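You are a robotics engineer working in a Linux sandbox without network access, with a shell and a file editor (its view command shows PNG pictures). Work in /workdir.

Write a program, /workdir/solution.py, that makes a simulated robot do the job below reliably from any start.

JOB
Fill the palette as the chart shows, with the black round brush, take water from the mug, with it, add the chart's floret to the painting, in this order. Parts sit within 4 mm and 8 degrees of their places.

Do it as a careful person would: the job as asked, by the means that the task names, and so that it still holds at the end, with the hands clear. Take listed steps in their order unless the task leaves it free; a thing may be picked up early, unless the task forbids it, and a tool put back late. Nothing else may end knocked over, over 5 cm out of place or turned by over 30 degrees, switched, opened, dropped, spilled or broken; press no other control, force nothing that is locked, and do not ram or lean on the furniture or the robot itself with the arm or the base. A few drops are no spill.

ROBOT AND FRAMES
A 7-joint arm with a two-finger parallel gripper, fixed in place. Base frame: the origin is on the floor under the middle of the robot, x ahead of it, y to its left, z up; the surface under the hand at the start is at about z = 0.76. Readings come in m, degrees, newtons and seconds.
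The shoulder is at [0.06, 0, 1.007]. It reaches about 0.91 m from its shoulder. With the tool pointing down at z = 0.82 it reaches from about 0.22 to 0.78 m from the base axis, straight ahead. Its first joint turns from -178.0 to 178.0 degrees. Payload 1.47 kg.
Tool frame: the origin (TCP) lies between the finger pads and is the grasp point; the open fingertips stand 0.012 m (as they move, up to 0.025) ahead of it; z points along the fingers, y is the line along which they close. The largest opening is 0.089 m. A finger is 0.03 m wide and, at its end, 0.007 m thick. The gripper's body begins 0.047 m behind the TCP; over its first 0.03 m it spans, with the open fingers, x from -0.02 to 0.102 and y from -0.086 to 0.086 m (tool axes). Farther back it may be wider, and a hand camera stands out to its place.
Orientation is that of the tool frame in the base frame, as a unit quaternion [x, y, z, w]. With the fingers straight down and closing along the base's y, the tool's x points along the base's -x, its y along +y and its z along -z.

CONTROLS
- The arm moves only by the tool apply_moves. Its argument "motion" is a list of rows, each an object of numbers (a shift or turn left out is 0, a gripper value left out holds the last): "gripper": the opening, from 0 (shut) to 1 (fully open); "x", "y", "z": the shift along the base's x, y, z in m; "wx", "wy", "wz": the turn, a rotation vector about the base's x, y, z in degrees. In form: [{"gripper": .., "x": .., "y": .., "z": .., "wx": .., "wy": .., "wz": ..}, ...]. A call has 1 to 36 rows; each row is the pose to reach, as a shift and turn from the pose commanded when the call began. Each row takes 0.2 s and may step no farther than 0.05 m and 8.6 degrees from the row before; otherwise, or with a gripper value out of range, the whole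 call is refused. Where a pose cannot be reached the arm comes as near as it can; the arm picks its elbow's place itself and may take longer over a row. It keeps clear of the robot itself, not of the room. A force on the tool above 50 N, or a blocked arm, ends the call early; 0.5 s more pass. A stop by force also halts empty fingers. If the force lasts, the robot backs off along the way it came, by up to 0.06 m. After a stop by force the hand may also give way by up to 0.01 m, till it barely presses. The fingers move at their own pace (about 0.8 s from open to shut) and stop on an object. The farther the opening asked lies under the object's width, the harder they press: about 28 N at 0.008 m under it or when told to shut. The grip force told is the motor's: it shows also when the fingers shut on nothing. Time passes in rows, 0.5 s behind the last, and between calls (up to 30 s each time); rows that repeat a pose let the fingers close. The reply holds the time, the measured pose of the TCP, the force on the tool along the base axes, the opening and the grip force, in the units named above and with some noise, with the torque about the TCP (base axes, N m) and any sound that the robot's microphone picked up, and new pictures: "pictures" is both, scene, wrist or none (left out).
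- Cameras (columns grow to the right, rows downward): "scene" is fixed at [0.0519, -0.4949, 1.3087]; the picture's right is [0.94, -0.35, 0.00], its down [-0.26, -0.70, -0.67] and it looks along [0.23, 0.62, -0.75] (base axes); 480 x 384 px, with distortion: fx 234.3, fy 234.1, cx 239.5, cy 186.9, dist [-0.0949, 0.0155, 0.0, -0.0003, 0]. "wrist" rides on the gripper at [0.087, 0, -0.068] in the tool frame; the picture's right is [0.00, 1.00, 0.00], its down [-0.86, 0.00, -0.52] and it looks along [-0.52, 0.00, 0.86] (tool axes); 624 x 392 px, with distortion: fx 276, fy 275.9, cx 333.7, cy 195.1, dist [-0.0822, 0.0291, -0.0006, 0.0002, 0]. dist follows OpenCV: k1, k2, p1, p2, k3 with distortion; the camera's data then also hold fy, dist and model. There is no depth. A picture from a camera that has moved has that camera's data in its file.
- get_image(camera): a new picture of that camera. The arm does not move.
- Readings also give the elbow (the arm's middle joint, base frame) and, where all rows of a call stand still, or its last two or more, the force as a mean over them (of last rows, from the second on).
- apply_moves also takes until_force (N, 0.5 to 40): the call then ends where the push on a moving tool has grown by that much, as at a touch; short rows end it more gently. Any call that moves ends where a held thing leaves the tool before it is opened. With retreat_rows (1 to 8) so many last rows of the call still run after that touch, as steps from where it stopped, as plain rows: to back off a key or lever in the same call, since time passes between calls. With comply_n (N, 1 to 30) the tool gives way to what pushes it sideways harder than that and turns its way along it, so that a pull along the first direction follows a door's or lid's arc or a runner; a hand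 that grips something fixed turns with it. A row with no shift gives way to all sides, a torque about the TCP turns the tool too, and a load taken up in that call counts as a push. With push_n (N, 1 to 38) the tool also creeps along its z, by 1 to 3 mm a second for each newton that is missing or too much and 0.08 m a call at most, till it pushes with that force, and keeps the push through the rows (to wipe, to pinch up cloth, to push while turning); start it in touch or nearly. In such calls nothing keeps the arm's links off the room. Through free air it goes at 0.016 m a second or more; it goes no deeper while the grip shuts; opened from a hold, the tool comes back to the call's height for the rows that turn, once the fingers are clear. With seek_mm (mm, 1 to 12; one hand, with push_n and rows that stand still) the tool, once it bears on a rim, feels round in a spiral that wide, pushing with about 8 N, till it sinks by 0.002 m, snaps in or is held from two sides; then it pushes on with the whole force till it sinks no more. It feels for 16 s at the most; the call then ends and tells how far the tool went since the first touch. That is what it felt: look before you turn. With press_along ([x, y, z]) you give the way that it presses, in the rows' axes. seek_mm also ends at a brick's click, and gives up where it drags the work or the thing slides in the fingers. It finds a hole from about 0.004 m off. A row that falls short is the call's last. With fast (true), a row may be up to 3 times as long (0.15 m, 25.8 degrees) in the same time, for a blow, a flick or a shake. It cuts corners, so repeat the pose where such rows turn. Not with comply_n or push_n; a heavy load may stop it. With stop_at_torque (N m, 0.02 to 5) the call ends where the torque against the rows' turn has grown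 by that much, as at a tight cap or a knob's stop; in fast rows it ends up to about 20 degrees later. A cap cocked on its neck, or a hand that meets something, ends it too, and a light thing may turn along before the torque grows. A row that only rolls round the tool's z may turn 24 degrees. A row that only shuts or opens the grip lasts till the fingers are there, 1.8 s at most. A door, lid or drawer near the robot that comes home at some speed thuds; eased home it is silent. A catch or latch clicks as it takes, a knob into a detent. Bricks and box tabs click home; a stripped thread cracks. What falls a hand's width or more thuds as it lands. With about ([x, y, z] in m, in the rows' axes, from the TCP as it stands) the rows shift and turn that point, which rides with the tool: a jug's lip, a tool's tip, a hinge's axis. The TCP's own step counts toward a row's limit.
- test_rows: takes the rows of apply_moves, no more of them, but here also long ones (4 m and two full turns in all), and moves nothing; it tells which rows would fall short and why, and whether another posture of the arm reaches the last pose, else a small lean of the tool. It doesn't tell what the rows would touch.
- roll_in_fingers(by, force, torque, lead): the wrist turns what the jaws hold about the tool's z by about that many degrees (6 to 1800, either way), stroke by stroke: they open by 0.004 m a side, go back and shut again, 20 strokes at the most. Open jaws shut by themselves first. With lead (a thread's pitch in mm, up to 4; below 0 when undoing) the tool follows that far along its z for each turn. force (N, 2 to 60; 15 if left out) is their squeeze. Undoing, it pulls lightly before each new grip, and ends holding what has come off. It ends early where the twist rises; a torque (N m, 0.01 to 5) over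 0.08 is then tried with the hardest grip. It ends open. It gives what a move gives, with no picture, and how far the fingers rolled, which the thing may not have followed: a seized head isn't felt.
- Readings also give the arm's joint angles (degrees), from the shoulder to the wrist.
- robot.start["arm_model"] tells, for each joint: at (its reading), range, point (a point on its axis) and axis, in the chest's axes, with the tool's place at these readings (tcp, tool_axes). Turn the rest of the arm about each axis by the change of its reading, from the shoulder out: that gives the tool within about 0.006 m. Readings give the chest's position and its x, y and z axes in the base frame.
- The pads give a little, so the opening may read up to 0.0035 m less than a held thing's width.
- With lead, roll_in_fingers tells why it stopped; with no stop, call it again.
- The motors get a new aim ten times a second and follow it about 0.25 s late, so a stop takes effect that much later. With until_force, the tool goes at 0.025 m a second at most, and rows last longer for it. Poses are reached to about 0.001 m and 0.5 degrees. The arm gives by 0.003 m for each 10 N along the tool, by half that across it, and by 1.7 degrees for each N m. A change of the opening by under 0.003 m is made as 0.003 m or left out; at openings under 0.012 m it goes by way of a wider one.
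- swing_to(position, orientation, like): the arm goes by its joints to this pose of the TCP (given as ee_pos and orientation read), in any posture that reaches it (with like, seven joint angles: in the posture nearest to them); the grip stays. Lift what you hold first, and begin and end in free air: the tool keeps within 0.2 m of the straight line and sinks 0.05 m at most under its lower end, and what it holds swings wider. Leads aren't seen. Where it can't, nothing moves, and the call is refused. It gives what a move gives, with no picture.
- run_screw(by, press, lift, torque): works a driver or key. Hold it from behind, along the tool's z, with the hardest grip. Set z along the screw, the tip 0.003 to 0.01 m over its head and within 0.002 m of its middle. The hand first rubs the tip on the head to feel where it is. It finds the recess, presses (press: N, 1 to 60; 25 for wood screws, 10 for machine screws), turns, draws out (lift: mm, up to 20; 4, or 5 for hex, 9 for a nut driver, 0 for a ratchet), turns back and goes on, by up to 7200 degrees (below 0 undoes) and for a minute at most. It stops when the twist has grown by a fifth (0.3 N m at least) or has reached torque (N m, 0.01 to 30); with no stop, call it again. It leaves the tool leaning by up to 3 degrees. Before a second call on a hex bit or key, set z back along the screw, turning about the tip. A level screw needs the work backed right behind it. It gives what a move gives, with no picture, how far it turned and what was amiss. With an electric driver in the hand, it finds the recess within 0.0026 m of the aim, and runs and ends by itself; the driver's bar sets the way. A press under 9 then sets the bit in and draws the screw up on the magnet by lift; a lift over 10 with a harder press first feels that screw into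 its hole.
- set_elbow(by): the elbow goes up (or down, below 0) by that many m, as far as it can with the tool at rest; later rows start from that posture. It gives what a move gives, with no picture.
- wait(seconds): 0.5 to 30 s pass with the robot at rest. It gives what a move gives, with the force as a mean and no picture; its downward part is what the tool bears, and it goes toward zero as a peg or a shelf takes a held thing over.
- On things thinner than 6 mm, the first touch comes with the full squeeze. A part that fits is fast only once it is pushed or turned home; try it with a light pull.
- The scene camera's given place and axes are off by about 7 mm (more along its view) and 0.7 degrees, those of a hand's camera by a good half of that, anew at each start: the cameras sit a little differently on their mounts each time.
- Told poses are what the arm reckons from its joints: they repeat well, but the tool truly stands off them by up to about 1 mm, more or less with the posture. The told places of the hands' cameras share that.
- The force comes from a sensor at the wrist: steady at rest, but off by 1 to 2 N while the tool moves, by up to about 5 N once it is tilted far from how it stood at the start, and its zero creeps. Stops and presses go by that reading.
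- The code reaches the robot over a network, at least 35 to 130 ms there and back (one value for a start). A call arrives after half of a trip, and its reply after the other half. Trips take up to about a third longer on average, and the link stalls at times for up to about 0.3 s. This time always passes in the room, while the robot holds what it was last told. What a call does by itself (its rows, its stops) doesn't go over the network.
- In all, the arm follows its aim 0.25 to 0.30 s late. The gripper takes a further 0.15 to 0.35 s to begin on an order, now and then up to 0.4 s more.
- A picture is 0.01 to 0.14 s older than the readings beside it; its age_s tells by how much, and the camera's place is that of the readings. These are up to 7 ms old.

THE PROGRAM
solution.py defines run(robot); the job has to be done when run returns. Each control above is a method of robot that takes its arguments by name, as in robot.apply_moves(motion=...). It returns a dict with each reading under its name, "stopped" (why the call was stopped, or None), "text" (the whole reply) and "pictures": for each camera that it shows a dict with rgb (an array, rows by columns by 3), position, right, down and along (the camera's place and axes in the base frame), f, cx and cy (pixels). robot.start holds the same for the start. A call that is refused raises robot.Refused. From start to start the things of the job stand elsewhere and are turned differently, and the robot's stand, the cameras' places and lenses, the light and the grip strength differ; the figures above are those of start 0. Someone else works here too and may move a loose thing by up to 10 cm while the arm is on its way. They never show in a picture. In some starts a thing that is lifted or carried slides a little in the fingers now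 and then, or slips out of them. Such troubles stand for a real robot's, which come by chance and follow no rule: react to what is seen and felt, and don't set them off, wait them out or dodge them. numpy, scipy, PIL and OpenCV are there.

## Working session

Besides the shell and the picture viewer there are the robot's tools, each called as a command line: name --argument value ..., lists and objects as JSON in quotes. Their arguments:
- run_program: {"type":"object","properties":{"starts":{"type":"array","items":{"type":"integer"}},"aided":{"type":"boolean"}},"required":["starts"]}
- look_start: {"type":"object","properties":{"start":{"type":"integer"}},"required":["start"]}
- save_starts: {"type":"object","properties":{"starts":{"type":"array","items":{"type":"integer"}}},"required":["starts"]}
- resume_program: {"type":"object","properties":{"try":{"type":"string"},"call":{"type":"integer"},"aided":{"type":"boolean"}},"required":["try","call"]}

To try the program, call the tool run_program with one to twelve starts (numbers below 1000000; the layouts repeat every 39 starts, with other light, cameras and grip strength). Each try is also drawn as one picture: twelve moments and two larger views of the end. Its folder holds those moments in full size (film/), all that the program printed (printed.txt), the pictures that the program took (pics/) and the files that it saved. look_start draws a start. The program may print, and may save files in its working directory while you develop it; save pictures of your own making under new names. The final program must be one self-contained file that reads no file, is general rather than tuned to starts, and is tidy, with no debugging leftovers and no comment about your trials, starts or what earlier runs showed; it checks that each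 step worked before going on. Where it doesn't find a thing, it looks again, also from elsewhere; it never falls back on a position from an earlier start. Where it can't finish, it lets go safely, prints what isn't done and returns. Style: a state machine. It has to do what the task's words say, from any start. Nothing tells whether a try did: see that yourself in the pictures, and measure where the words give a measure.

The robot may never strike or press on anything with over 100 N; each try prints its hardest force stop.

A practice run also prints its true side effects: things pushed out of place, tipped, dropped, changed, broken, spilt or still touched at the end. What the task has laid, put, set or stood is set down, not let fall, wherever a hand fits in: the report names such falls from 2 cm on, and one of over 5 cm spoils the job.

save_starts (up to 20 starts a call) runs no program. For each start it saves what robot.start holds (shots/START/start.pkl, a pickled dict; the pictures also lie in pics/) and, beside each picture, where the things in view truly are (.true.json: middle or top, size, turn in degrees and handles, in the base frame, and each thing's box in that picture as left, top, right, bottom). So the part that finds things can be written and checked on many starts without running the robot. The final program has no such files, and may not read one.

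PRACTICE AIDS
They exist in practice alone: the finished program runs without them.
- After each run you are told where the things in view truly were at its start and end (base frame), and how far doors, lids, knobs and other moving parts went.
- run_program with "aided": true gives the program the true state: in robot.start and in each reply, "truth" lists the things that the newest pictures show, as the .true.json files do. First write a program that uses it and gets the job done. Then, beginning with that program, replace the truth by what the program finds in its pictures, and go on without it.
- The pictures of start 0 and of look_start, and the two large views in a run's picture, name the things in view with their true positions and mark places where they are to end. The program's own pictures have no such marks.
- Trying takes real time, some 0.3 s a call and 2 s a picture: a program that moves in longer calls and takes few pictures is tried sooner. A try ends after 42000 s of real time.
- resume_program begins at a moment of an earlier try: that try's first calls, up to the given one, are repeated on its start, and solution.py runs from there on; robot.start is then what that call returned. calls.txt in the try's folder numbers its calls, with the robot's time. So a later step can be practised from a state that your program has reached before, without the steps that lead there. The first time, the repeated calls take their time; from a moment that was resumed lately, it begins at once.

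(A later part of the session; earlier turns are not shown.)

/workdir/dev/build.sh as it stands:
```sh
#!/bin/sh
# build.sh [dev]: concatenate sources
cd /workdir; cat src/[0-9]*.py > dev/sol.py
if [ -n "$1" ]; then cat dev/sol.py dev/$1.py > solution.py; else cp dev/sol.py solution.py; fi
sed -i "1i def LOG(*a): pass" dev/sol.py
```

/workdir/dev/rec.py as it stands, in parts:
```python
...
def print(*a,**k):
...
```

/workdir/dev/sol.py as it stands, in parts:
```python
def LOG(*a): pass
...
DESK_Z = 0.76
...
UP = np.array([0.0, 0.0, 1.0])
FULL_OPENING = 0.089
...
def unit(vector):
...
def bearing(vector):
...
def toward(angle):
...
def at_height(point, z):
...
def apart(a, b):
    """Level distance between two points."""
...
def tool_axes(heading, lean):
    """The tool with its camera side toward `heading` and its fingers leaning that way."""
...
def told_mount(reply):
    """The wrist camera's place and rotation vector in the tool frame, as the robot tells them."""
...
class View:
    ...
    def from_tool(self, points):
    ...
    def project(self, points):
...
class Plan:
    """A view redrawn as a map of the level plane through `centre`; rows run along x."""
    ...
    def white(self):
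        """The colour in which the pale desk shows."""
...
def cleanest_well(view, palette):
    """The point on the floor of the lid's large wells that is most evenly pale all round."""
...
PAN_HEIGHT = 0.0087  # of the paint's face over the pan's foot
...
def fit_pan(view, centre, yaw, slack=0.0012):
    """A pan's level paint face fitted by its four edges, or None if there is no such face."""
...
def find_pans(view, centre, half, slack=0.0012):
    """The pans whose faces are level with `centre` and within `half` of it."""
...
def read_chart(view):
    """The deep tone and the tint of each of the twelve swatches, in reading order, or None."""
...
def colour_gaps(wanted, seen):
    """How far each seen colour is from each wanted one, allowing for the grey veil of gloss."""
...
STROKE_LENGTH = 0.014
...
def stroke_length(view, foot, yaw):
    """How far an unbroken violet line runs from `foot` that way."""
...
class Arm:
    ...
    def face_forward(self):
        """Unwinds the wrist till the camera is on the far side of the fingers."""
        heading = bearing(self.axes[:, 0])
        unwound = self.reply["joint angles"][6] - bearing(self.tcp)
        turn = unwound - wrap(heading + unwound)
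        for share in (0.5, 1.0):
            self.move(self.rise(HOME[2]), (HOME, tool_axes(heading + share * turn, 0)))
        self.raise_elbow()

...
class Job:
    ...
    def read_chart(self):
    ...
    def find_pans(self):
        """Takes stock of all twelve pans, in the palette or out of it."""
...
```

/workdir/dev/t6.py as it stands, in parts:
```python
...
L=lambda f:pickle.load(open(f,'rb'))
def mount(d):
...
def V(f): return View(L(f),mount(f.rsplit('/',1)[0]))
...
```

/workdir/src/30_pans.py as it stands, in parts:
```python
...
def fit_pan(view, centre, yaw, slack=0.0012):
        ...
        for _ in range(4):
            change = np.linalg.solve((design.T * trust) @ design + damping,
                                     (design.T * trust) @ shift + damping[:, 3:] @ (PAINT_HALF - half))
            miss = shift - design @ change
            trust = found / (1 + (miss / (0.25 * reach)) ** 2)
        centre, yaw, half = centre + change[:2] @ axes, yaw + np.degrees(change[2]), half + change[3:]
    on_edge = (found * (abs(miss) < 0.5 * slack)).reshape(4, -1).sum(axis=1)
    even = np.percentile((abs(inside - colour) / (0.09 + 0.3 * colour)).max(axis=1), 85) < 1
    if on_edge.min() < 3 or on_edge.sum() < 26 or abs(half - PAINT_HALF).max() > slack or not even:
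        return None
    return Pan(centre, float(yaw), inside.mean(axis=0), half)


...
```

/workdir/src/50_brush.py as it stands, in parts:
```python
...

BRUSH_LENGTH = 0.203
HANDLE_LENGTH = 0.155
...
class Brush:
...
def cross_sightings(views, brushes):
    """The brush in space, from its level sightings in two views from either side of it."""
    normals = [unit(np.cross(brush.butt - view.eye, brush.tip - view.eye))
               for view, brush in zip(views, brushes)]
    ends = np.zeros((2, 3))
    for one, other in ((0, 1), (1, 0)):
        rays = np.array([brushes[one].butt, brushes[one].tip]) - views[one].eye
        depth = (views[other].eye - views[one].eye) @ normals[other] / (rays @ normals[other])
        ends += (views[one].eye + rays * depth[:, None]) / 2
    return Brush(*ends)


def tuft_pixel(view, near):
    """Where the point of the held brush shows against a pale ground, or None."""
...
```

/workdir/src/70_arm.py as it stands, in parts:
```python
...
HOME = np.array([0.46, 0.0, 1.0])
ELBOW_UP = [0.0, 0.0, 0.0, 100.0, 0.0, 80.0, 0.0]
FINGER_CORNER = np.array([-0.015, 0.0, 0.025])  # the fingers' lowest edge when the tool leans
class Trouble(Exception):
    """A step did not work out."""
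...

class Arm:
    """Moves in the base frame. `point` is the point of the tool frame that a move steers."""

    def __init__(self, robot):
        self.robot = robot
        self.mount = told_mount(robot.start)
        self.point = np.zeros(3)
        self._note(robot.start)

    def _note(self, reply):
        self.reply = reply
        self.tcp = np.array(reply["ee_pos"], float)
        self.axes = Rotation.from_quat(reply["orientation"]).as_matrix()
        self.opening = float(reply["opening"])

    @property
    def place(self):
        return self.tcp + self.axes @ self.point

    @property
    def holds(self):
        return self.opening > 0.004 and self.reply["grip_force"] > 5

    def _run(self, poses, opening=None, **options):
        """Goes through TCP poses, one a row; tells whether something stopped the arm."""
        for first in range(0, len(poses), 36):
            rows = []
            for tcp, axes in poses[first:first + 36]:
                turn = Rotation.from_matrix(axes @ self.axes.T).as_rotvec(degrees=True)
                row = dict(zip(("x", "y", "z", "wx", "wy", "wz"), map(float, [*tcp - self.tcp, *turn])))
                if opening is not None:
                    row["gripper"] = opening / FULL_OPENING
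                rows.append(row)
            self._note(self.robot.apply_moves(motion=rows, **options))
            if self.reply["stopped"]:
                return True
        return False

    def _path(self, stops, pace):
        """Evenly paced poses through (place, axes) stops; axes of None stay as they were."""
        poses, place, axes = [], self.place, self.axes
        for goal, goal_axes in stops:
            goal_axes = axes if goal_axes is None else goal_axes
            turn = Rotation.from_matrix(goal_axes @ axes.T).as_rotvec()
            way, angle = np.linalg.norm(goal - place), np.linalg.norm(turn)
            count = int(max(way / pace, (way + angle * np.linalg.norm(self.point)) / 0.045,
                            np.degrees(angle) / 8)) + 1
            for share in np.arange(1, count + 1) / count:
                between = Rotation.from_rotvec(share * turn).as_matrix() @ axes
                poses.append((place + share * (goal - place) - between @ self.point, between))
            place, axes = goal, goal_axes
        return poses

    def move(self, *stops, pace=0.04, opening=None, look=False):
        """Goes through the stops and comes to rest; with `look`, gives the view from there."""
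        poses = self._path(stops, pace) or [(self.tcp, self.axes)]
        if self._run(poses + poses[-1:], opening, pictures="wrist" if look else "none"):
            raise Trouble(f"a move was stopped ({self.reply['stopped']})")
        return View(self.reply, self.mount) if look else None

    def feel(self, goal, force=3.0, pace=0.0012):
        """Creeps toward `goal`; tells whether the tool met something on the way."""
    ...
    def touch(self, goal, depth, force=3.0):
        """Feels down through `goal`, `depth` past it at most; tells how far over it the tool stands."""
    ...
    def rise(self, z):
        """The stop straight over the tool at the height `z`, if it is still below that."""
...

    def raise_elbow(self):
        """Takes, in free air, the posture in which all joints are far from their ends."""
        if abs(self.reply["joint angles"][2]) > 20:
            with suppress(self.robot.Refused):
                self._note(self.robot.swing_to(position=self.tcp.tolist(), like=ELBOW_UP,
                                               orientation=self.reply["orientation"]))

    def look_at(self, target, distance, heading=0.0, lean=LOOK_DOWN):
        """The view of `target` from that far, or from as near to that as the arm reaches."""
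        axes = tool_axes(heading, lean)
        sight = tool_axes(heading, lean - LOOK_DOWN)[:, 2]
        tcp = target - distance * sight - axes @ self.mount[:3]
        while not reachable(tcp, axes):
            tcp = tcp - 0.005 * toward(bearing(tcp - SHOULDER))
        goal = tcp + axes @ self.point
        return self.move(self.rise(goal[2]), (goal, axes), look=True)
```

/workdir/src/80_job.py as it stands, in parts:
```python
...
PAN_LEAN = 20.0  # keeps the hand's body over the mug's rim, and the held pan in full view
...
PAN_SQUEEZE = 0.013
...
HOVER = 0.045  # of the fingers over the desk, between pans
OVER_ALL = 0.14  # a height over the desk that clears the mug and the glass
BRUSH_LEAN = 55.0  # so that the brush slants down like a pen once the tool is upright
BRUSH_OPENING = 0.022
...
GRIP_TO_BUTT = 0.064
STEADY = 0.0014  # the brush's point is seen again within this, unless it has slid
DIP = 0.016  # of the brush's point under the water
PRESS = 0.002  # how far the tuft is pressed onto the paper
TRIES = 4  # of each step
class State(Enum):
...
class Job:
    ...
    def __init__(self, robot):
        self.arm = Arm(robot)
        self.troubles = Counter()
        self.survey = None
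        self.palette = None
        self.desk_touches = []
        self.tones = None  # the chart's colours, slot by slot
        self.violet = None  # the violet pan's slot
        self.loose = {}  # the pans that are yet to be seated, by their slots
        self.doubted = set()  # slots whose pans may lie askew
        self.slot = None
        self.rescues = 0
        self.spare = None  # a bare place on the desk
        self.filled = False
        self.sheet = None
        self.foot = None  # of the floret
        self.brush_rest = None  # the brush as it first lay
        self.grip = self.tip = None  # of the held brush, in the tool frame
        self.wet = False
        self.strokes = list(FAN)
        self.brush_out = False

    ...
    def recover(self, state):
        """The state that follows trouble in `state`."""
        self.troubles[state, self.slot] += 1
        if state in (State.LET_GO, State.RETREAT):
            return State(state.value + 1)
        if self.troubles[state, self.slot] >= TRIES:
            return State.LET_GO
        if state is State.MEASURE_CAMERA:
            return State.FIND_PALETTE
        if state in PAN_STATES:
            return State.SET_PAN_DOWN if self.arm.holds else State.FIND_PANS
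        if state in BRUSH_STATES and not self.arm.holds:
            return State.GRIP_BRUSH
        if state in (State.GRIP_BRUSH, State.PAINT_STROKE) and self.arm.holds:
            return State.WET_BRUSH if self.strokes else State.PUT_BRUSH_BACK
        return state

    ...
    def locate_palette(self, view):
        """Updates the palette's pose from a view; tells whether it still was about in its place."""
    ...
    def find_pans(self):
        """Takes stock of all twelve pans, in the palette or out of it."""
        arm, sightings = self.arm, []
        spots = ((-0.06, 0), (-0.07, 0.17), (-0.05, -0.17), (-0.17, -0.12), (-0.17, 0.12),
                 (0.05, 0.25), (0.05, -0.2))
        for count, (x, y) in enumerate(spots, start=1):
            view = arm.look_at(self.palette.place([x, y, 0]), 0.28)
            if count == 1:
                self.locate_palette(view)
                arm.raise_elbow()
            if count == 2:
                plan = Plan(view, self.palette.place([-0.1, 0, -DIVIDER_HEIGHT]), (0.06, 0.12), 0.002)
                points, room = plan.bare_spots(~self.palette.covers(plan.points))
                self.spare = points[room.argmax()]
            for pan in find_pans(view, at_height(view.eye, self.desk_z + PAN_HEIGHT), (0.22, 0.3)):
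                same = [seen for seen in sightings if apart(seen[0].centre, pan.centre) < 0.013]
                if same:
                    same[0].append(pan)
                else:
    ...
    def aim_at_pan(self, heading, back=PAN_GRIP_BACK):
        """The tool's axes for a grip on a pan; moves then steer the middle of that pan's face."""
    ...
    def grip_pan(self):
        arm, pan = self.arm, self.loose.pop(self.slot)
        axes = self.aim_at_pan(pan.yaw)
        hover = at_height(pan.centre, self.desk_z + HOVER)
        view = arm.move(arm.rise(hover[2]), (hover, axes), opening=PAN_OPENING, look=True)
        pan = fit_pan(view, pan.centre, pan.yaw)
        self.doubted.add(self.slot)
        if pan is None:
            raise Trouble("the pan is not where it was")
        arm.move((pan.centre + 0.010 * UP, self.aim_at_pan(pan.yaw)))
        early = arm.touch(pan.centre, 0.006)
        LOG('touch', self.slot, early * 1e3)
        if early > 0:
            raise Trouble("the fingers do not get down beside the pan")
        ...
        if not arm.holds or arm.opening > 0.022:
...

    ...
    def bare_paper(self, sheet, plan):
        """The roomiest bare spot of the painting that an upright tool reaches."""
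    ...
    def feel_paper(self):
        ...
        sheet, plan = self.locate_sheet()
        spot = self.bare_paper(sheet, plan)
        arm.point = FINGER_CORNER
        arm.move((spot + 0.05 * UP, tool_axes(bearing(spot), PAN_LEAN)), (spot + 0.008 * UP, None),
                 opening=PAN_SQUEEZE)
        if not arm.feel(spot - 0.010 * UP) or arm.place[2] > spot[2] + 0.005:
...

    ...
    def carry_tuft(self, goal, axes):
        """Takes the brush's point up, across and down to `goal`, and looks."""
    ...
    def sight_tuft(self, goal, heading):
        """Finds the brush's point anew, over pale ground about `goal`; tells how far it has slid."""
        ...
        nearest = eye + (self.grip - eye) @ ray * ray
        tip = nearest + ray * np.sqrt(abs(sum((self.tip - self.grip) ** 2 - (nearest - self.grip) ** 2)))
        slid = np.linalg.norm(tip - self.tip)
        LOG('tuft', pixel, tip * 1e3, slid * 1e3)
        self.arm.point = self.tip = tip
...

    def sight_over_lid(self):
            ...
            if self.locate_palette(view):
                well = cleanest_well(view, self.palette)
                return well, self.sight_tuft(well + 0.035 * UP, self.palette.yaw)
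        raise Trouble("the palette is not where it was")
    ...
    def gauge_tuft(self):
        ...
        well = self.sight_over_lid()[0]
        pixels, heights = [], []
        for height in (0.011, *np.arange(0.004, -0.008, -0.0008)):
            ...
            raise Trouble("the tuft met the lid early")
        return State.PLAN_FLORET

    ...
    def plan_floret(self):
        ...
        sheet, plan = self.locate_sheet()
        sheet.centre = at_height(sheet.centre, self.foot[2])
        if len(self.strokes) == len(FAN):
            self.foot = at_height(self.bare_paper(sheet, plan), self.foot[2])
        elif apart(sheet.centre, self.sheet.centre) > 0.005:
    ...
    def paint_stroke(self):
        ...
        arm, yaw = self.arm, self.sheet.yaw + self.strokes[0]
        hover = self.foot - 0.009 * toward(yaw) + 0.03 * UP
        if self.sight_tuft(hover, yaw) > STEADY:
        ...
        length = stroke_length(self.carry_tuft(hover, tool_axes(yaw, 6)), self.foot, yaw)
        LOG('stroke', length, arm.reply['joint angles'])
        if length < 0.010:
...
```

View /workdir/v/a.png

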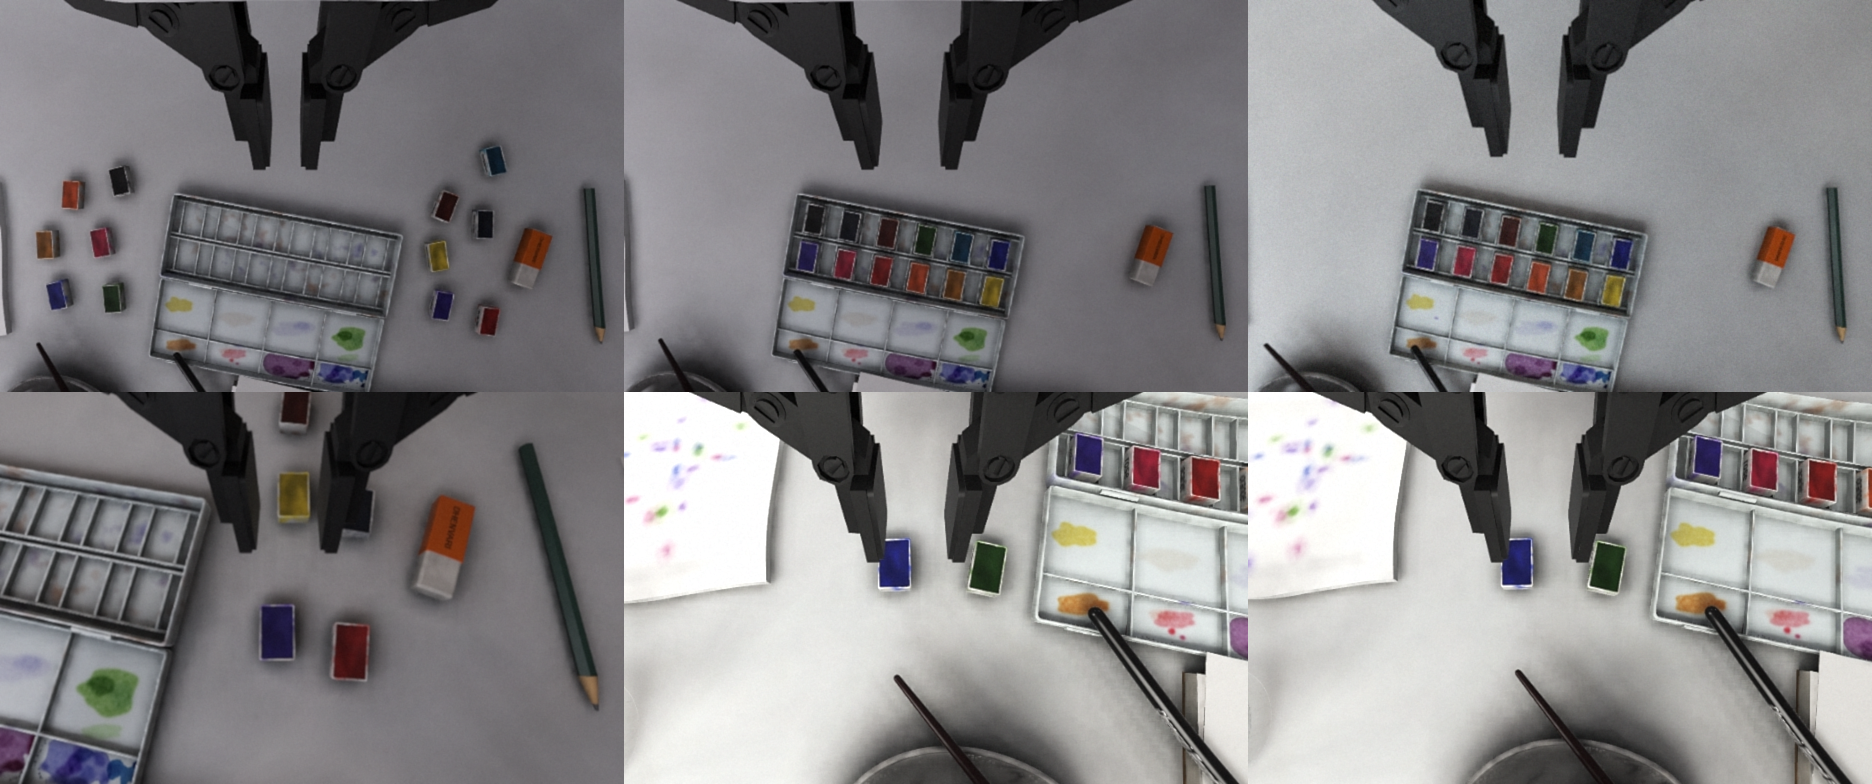

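```bash
cd /workdir && cat > dev/t18.py <<'E'
from t6 import *
for n in (25,26,27,28,29,30):
    r=L(glob.glob(f'runs/014_start8/{n:03d}_*.pkl')[0]); print(n,r['t'],r['ee_pos'],r['joint angles'],r['stopped'], r['text'][:330].replace('\n',' | ') if n==28 else '')
for s in (1,2,5,6,7,8):
    print(s,[int(L(f)['joint angles'][2]) for f in sorted(glob.glob(f'runs/014_start{s}/*.pkl'))[::3]])
v=V(glob.glob('runs/014_start1/010*.pkl')[0])
for s in (.0012,.002): print(fit_pan(v,[.579,.175,.7687],0,s))
E
python3 dev/t18.py
```

```text
25 146.5 [0.5658, 0.1247, 0.8275] [-112.9, -75.1, 90.4, 99.0, -102.9, -67.2, 174.9] None 
26 156.6 [0.5218, -0.1456, 0.8035] [-145.9, -63.8, 98.5, 119.1, -89.2, -65.1, 103.3] None 
27 163.3 [0.5229, -0.1455, 0.828] [-144.7, -62.2, 95.6, 118.0, -92.5, -66.0, 105.6] None 
28 165.2 [0.5908, -0.2591, 0.8268] [-175.5, -81.6, 91.0, 77.3, -79.3, -85.5, 105.8] None t: 165.2 | ee_pos: [0.5908, -0.2591, 0.8268] | orientation: [0.985, 0.007, 0.172, -0.003] | contact_force: [-0.1, 0.4, -0.3] | ft_torque: [-0.03, -0.04, -0.01] | opening: 0.0272 | grip_force: 0.0 | joint angles: [-175.5, -81.6, 91.0, 77.3, -79.3, -85.5, 105.8] | elbow: [0.3529, -0.0291, 1.049] | out of reach, approached as far as the arm can: row
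29 169.4 [0.5929, -0.2572, 0.832] [-175.2, -79.3, 92.9, 77.4, -81.8, -83.8, 105.2] None 
30 177.6 [0.4466, 0.1314, 0.9423] [-3.1, -29.2, 26.9, 158.6, 2.2, 19.0, 22.3] None 
1 [2, 143, -11, -9, -46, 32, 17, 12, 5, 5, 2, 5, -9, -9, -13, -10, -4, -8, -18, -9, -22, -24, -26, -23, -23, -23, -23, -20, -26, -25, -25, -20, -26, -31, -20]
2 [10, 138, 1, 3, -7, -40, -5, -6, -27, -13, -39, -34, -33, -35, -57, -63, -24, -16, -37, -30, -33, -32, -33, -39, -37, 0, 15, 11, -9, -22]
5 [20, 130, -15, -33, -41, -125, -128, -102, -122, -117, -109, -114, -105, -117, -83, -40, -102, -97, -103, -81, -75, -53, -74, -72, -72, -120, -119, -134, -70]
6 [-4, 82, -16, -17, -14, -48, -48, -41, -53, -36, -72, -37, -74, -60, -136, -146, -166, -152, -124, -108, -114, -140, -118, -140, -112]
7 [-1, 82, -14, -6, -4, -51, -53, -49, -52, -42, -73, -44, -91, -53, -134, -35, -121, -121, -125, -119, -123, -123, -125, -125, -125, -132, -134, -135, -73]
8 [5, 135, 35, 102, 109, 105, 96, 108, 90, 91, -35, -68, -114, -89, -55, -53, -46, -39, -39, -113, -104, -133, -140, -136, -136, -135, -135, -135, -140, -136, -140, -70]
None
None
```

```bash
cd /workdir
python3 - <<'E'
s=open('src/70_arm.py').read()
a=s.index('class Arm'); b=s.index('    def _path')
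s=s[:a]+'''class Arm:
    """Moves in the base frame. `point` is the point of the tool frame that a move steers."""

    def __init__(self, robot):
        self.robot = robot
        self.mount = told_mount(robot.start)
        self.point = np.zeros(3)
        self.readings = 0
        self._note(robot.start)

    def _note(self, reply, aim=None):
        """Takes the pose from a reply; while moves reach their aims, its tremor is averaged out."""
        self.reply, self.opening = reply, float(reply["opening"])
        tcp, turn = np.array(reply["ee_pos"], float), Rotation.from_quat(reply["orientation"])
        if aim is None or np.linalg.norm(aim[0] - tcp) > 0.004:
            self.readings = 0
        else:
            self.readings = min(self.readings + 1, 8)
            trust = 1 - 1 / self.readings
            tcp += trust * (aim[0] - tcp)
            turn = Rotation.from_rotvec(trust * (Rotation.from_matrix(aim[1]) * turn.inv()).as_rotvec()) * turn
        self.tcp, self.axes = tcp, turn.as_matrix()

    @property
    def place(self):
        return self.tcp + self.axes @ self.point

    @property
    def holds(self):
        return self.opening > 0.004 and self.reply["grip_force"] > 5

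    def _run(self, poses, opening=None, **options):
        """Goes through TCP poses, one a row; tells whether something stopped the arm."""
        for first in range(0, len(poses), 36):
            rows = []
            for tcp, axes in poses[first:first + 36]:
                turn = Rotation.from_matrix(axes @ self.axes.T).as_rotvec(degrees=True)
                row = dict(zip(("x", "y", "z", "wx", "wy", "wz"), map(float, [*tcp - self.tcp, *turn])))
                if opening is not None:
                    row["gripper"] = opening / FULL_OPENING
                rows.append(row)
            reply = self.robot.apply_moves(motion=rows, **options)
            self._note(reply, None if reply["stopped"] else (tcp, axes))
            if reply["stopped"]:
                return True
        return False

'''+s[b:]
s=s.replace('''            raise Trouble(f"a move was stopped ({self.reply['stopped']})")
''','''            raise Trouble(f"a move was stopped ({self.reply['stopped']})")
        if np.linalg.norm(poses[-1][0] - self.tcp) > 0.012:
            raise Trouble("a move fell short")
''').replace("poses + poses[-1:], opening","poses + poses[-1:] * 2, opening")
a=s.index('    def raise_elbow'); b=s.index('    def look_at')
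s=s[:a]+'''    def raise_elbow(self, drift=20.0):
        """Undoes, in free air, a drift of the posture toward the joints' ends, and comes back."""
        if abs(self.reply["joint angles"][2]) > drift:
            back = self.place, self.axes
            self.move(self.rise(DESK_Z + OVER_ALL))
            with suppress(self.robot.Refused):
                self._note(self.robot.swing_to(position=self.tcp.tolist(), like=ELBOW_UP,
                                               orientation=self.reply["orientation"]))
            LOG('elbow', self.reply["joint angles"])
            self.move(back)

'''+s[b:]
s=s.replace('''        goal = tcp + axes @ self.point
''','''        goal = tcp + axes @ self.point
        self.raise_elbow(drift=45.0)
''')
s=s.replace("ELBOW_UP =","OVER_ALL = 0.15  # a height over the desk that clears the mug and the glass\nELBOW_UP =")
open('src/70_arm.py','w').write(s)

s=open('src/80_job.py').read()
s=s.replace("OVER_ALL = 0.14  # a height over the desk that clears the mug and the glass\n","")
s=s.replace('''                self.locate_palette(view)
                arm.raise_elbow()
''','''                self.locate_palette(view)
''')
s=s.replace('''        axes = self.aim_at_pan(pan.yaw)
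        hover = at_height(pan.centre, self.desk_z + HOVER)
''','''        arm.raise_elbow(drift=30.0)
        axes = self.aim_at_pan(pan.yaw)
        hover = at_height(pan.centre, self.desk_z + HOVER)
''')
s=s.replace('''        spot = self.bare_paper(sheet, plan)
        arm.point = FINGER_CORNER
''','''        spot = self.bare_paper(sheet, plan)
        arm.raise_elbow()
        arm.point = FINGER_CORNER
''')
a=s.index("        arm.move((spot + 0.05 * UP"); b=s.index("        return State.GRIP_BRUSH\n\n    def locate_brush")
s=s[:a]+'''        axes = tool_axes(bearing(spot), PAN_LEAN)
        arm.move((spot + 0.05 * UP, axes), opening=PAN_SQUEEZE)
        heights = []
        for _ in range(3):
            arm.move((spot + 0.007 * UP, axes), pace=0.015)
            heights.append(arm.touch(spot, 0.008))
        LOG('paper', np.array(heights) * 1e3, spot * 1e3, self.desk_z * 1e3)
        if abs(np.median(heights)) > 0.005:
            raise Trouble("the paper is not to be felt")
        self.paper_z = spot[2] + np.median(heights)
'''+s[b:]
s=s.replace("        self.sheet = None\n","        self.paper_z = None\n        self.sheet = None\n")
s=s.replace('''        sheet.centre = at_height(sheet.centre, self.foot[2])
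''','').replace("at_height(self.bare_paper(sheet, plan), self.foot[2])","at_height(self.bare_paper(sheet, plan), self.paper_z)")
s=s.replace('''(nearest - self.grip) ** 2)))
''','''(nearest - self.grip) ** 2)))
        tip[1] = 0
''').replace("STEADY = 0.0014","STEADY = 0.0008").replace("PRESS = 0.002 ","PRESS = 0.0017 ")
s=s.replace('''                well = cleanest_well(view, self.palette)
''','''                self.arm.raise_elbow()
                well = cleanest_well(view, self.palette)
''')
a=s.index("        pixels, heights = [], []"); b=s.index("        return State.PLAN_FLORET")
s=s[:a]+'''        pixels = []
        for height in (0.011, *np.arange(0.0036, -0.007, -0.0006)):
            view = arm.move((well + height * UP, tool_axes(self.palette.yaw, 0)), pace=0.003, look=True)
            pixels.append(tuft_pixel(view, view.project(arm.place)))
            LOG('  g', round(height * 1e3, 2), round((view.from_tool(self.tip)[2] - well[2]) * 1e3, 2), pixels[-1])
            if pixels[0] is None:
                raise Trouble("the brush's point is not to be seen")
            if pixels[-1] is None or abs(pixels[-1][1] - pixels[0][1]) > 1.2:
                break
        else:
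            raise Trouble("the tuft does not touch the lid")
        sight = self.tip - arm.mount[:3] * [1, 0, 1]
        self.tip = self.tip + sight * height / sight[2]
        LOG('tip', self.tip * 1e3, arm.reply['joint angles'])
        if len(pixels) == 2:
            raise Trouble("the tuft met the lid early")
'''+s[b:]
a=s.index("        hover = self.foot - 0.009 * toward(yaw)"); b=s.index("        LOG('stroke'")
s=s[:a]+'''        heading = (yaw + self.sheet.yaw) / 2
        hover = self.foot - 0.009 * toward(heading) + 0.03 * UP
        if self.sight_tuft(hover, heading) > STEADY:
            return State.GAUGE_TUFT
        line = [(self.foot + run * toward(yaw) + z * UP, tool_axes(heading, 0)) for run, z in (
            (STROKE_LENGTH + 0.005, 0.005), (STROKE_LENGTH - PRESS, -PRESS), (0, -PRESS), (0, 0.005))]
        arm.move(line[0], pace=0.006)
        arm.move(*line[1:], pace=0.0025)
        LOG('foot', self.foot * 1e3, yaw)
        length = stroke_length(self.carry_tuft(hover, tool_axes(heading, 6)), self.foot, yaw)
'''+s[b:]
open('src/80_job.py','w').write(s)

s=open('src/50_brush.py').read()
s=s.replace('''    return Brush(*ends)

''','''    return Brush(ends[0], ends[0] + BRUSH_LENGTH * unit(ends[1] - ends[0]))

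''').replace("BRUSH_LENGTH = 0.203","BRUSH_LENGTH = 0.204")
open('src/50_brush.py','w').write(s)
s=open('src/30_pans.py').read()
s=s.replace("    if on_edge.min() < 3","    LOG2(on_edge, even, half * 1e3, np.percentile((abs(inside - colour) / (0.09 + 0.3 * colour)).max(axis=1), 85), rise.reshape(4,-1).mean(1))\n    if on_edge.min() < 3")
open('/tmp/30.py','w').write(s)
E
sh dev/build.sh rec; cat > dev/t19.py <<'E'
from t6 import *
LOG2=print
exec(open('/tmp/30.py').read())
v=V(glob.glob('runs/014_start1/010*.pkl')[0])
fit_pan(v,[.579,.175,.7687],0)
E
python3 dev/t19.py; grep -n "SAME_COLOUR =" src/*
```

```text
[1. 3. 1. 0.] True [12.942  8.137] 0.2412197 [0.006 0.024 0.009 0.002]
src/40_chart.py:3:SAME_COLOUR = 0.27
```

```bash
cd /workdir && cat > dev/t19.py <<'E'
from t6 import *
print([t['centre'] for t in L(glob.glob('runs/014_start1/010*.pkl')[0])['truth'] if 'lemon' in t['name']])
names='lemon,yellow o,orange,scarlet,rose,violet,ultra,turq,sap,burnt,blue,lamp'.split(',')
R=collections.defaultdict(list)
for d in sorted(glob.glob('runs/014*')+glob.glob('runs/013_start4')+glob.glob('runs/011_start0')):
  tones=read_chart(V(glob.glob(d+'/*read_chart.pkl')[0]))[0]
  fs=sorted(glob.glob(d+'/*find_pans.pkl'))
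  for f in fs[:3]+[f for f in fs if int(f.split('/')[-1][:3])>44][:2]:
    v=V(f); r=L(f)
    T={t['name']:t for t in r['truth'] if t['name'].endswith('pan')}
    pans=find_pans(v,at_height(v.eye,.76+PAN_HEIGHT),(0.22,0.3))
    for i,k in enumerate(names):
        c=[t['centre'] for m,t in T.items() if m.startswith(k)]
        q=[p for p in pans if c and apart(p.centre,c[0])<.01]
        if not q: continue
        raw=q[0].colour*Plan(v,q[0].centre,.05,.002).white()
        for h in (.05,.08,.11,.15):
            g=colour_gaps(tones,[raw/Plan(v,q[0].centre,h,.003).white()])[:,0]
            R[c[0][2]>.765,h].append((g[i],np.delete(g,i).min()-g[i]))
for k,x in sorted(R.items()): x=np.array(x); print(k,len(x),x[:,0].mean().round(3),x[:,0].max().round(3),np.percentile(x[:,1],[0,2,10]))
E
python3 dev/t19.py
```

```text
[[0.549, 0.18, 0.764]]
(False, 0.05) 181 0.06 0.143 [0.002 0.025 0.058]
(False, 0.08) 181 0.06 0.142 [0.014 0.03  0.058]
(False, 0.11) 181 0.059 0.143 [0.012 0.026 0.054]
(False, 0.15) 181 0.059 0.145 [0.009 0.025 0.053]
(True, 0.05) 190 0.14 0.25 [-0.075 -0.063  0.006]
(True, 0.08) 190 0.086 0.203 [0.009 0.042 0.063]
(True, 0.11) 190 0.07 0.182 [0.032 0.038 0.061]
(True, 0.15) 190 0.064 0.157 [0.029 0.038 0.062]
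```

```bash
cd /workdir && ls && wc -l src/* && cat dev/build.sh
```

```text
dev
pics
runs
shots
solution.py
src
start0
v
  214 src/10_base.py
  178 src/20_palette.py
  114 src/30_pans.py
   63 src/40_chart.py
   26 src/45_mug.py
  111 src/50_brush.py
   55 src/60_sheet.py
  140 src/70_arm.py
  590 src/80_job.py
 1491 total
#!/bin/sh
# build.sh [dev]: concatenate sources
cd /workdir; cat src/[0-9]*.py > dev/sol.py
if [ -n "$1" ]; then cat dev/sol.py dev/$1.py > solution.py; else cp dev/sol.py solution.py; fi
sed -i "1i def LOG(*a): pass" dev/sol.py
```

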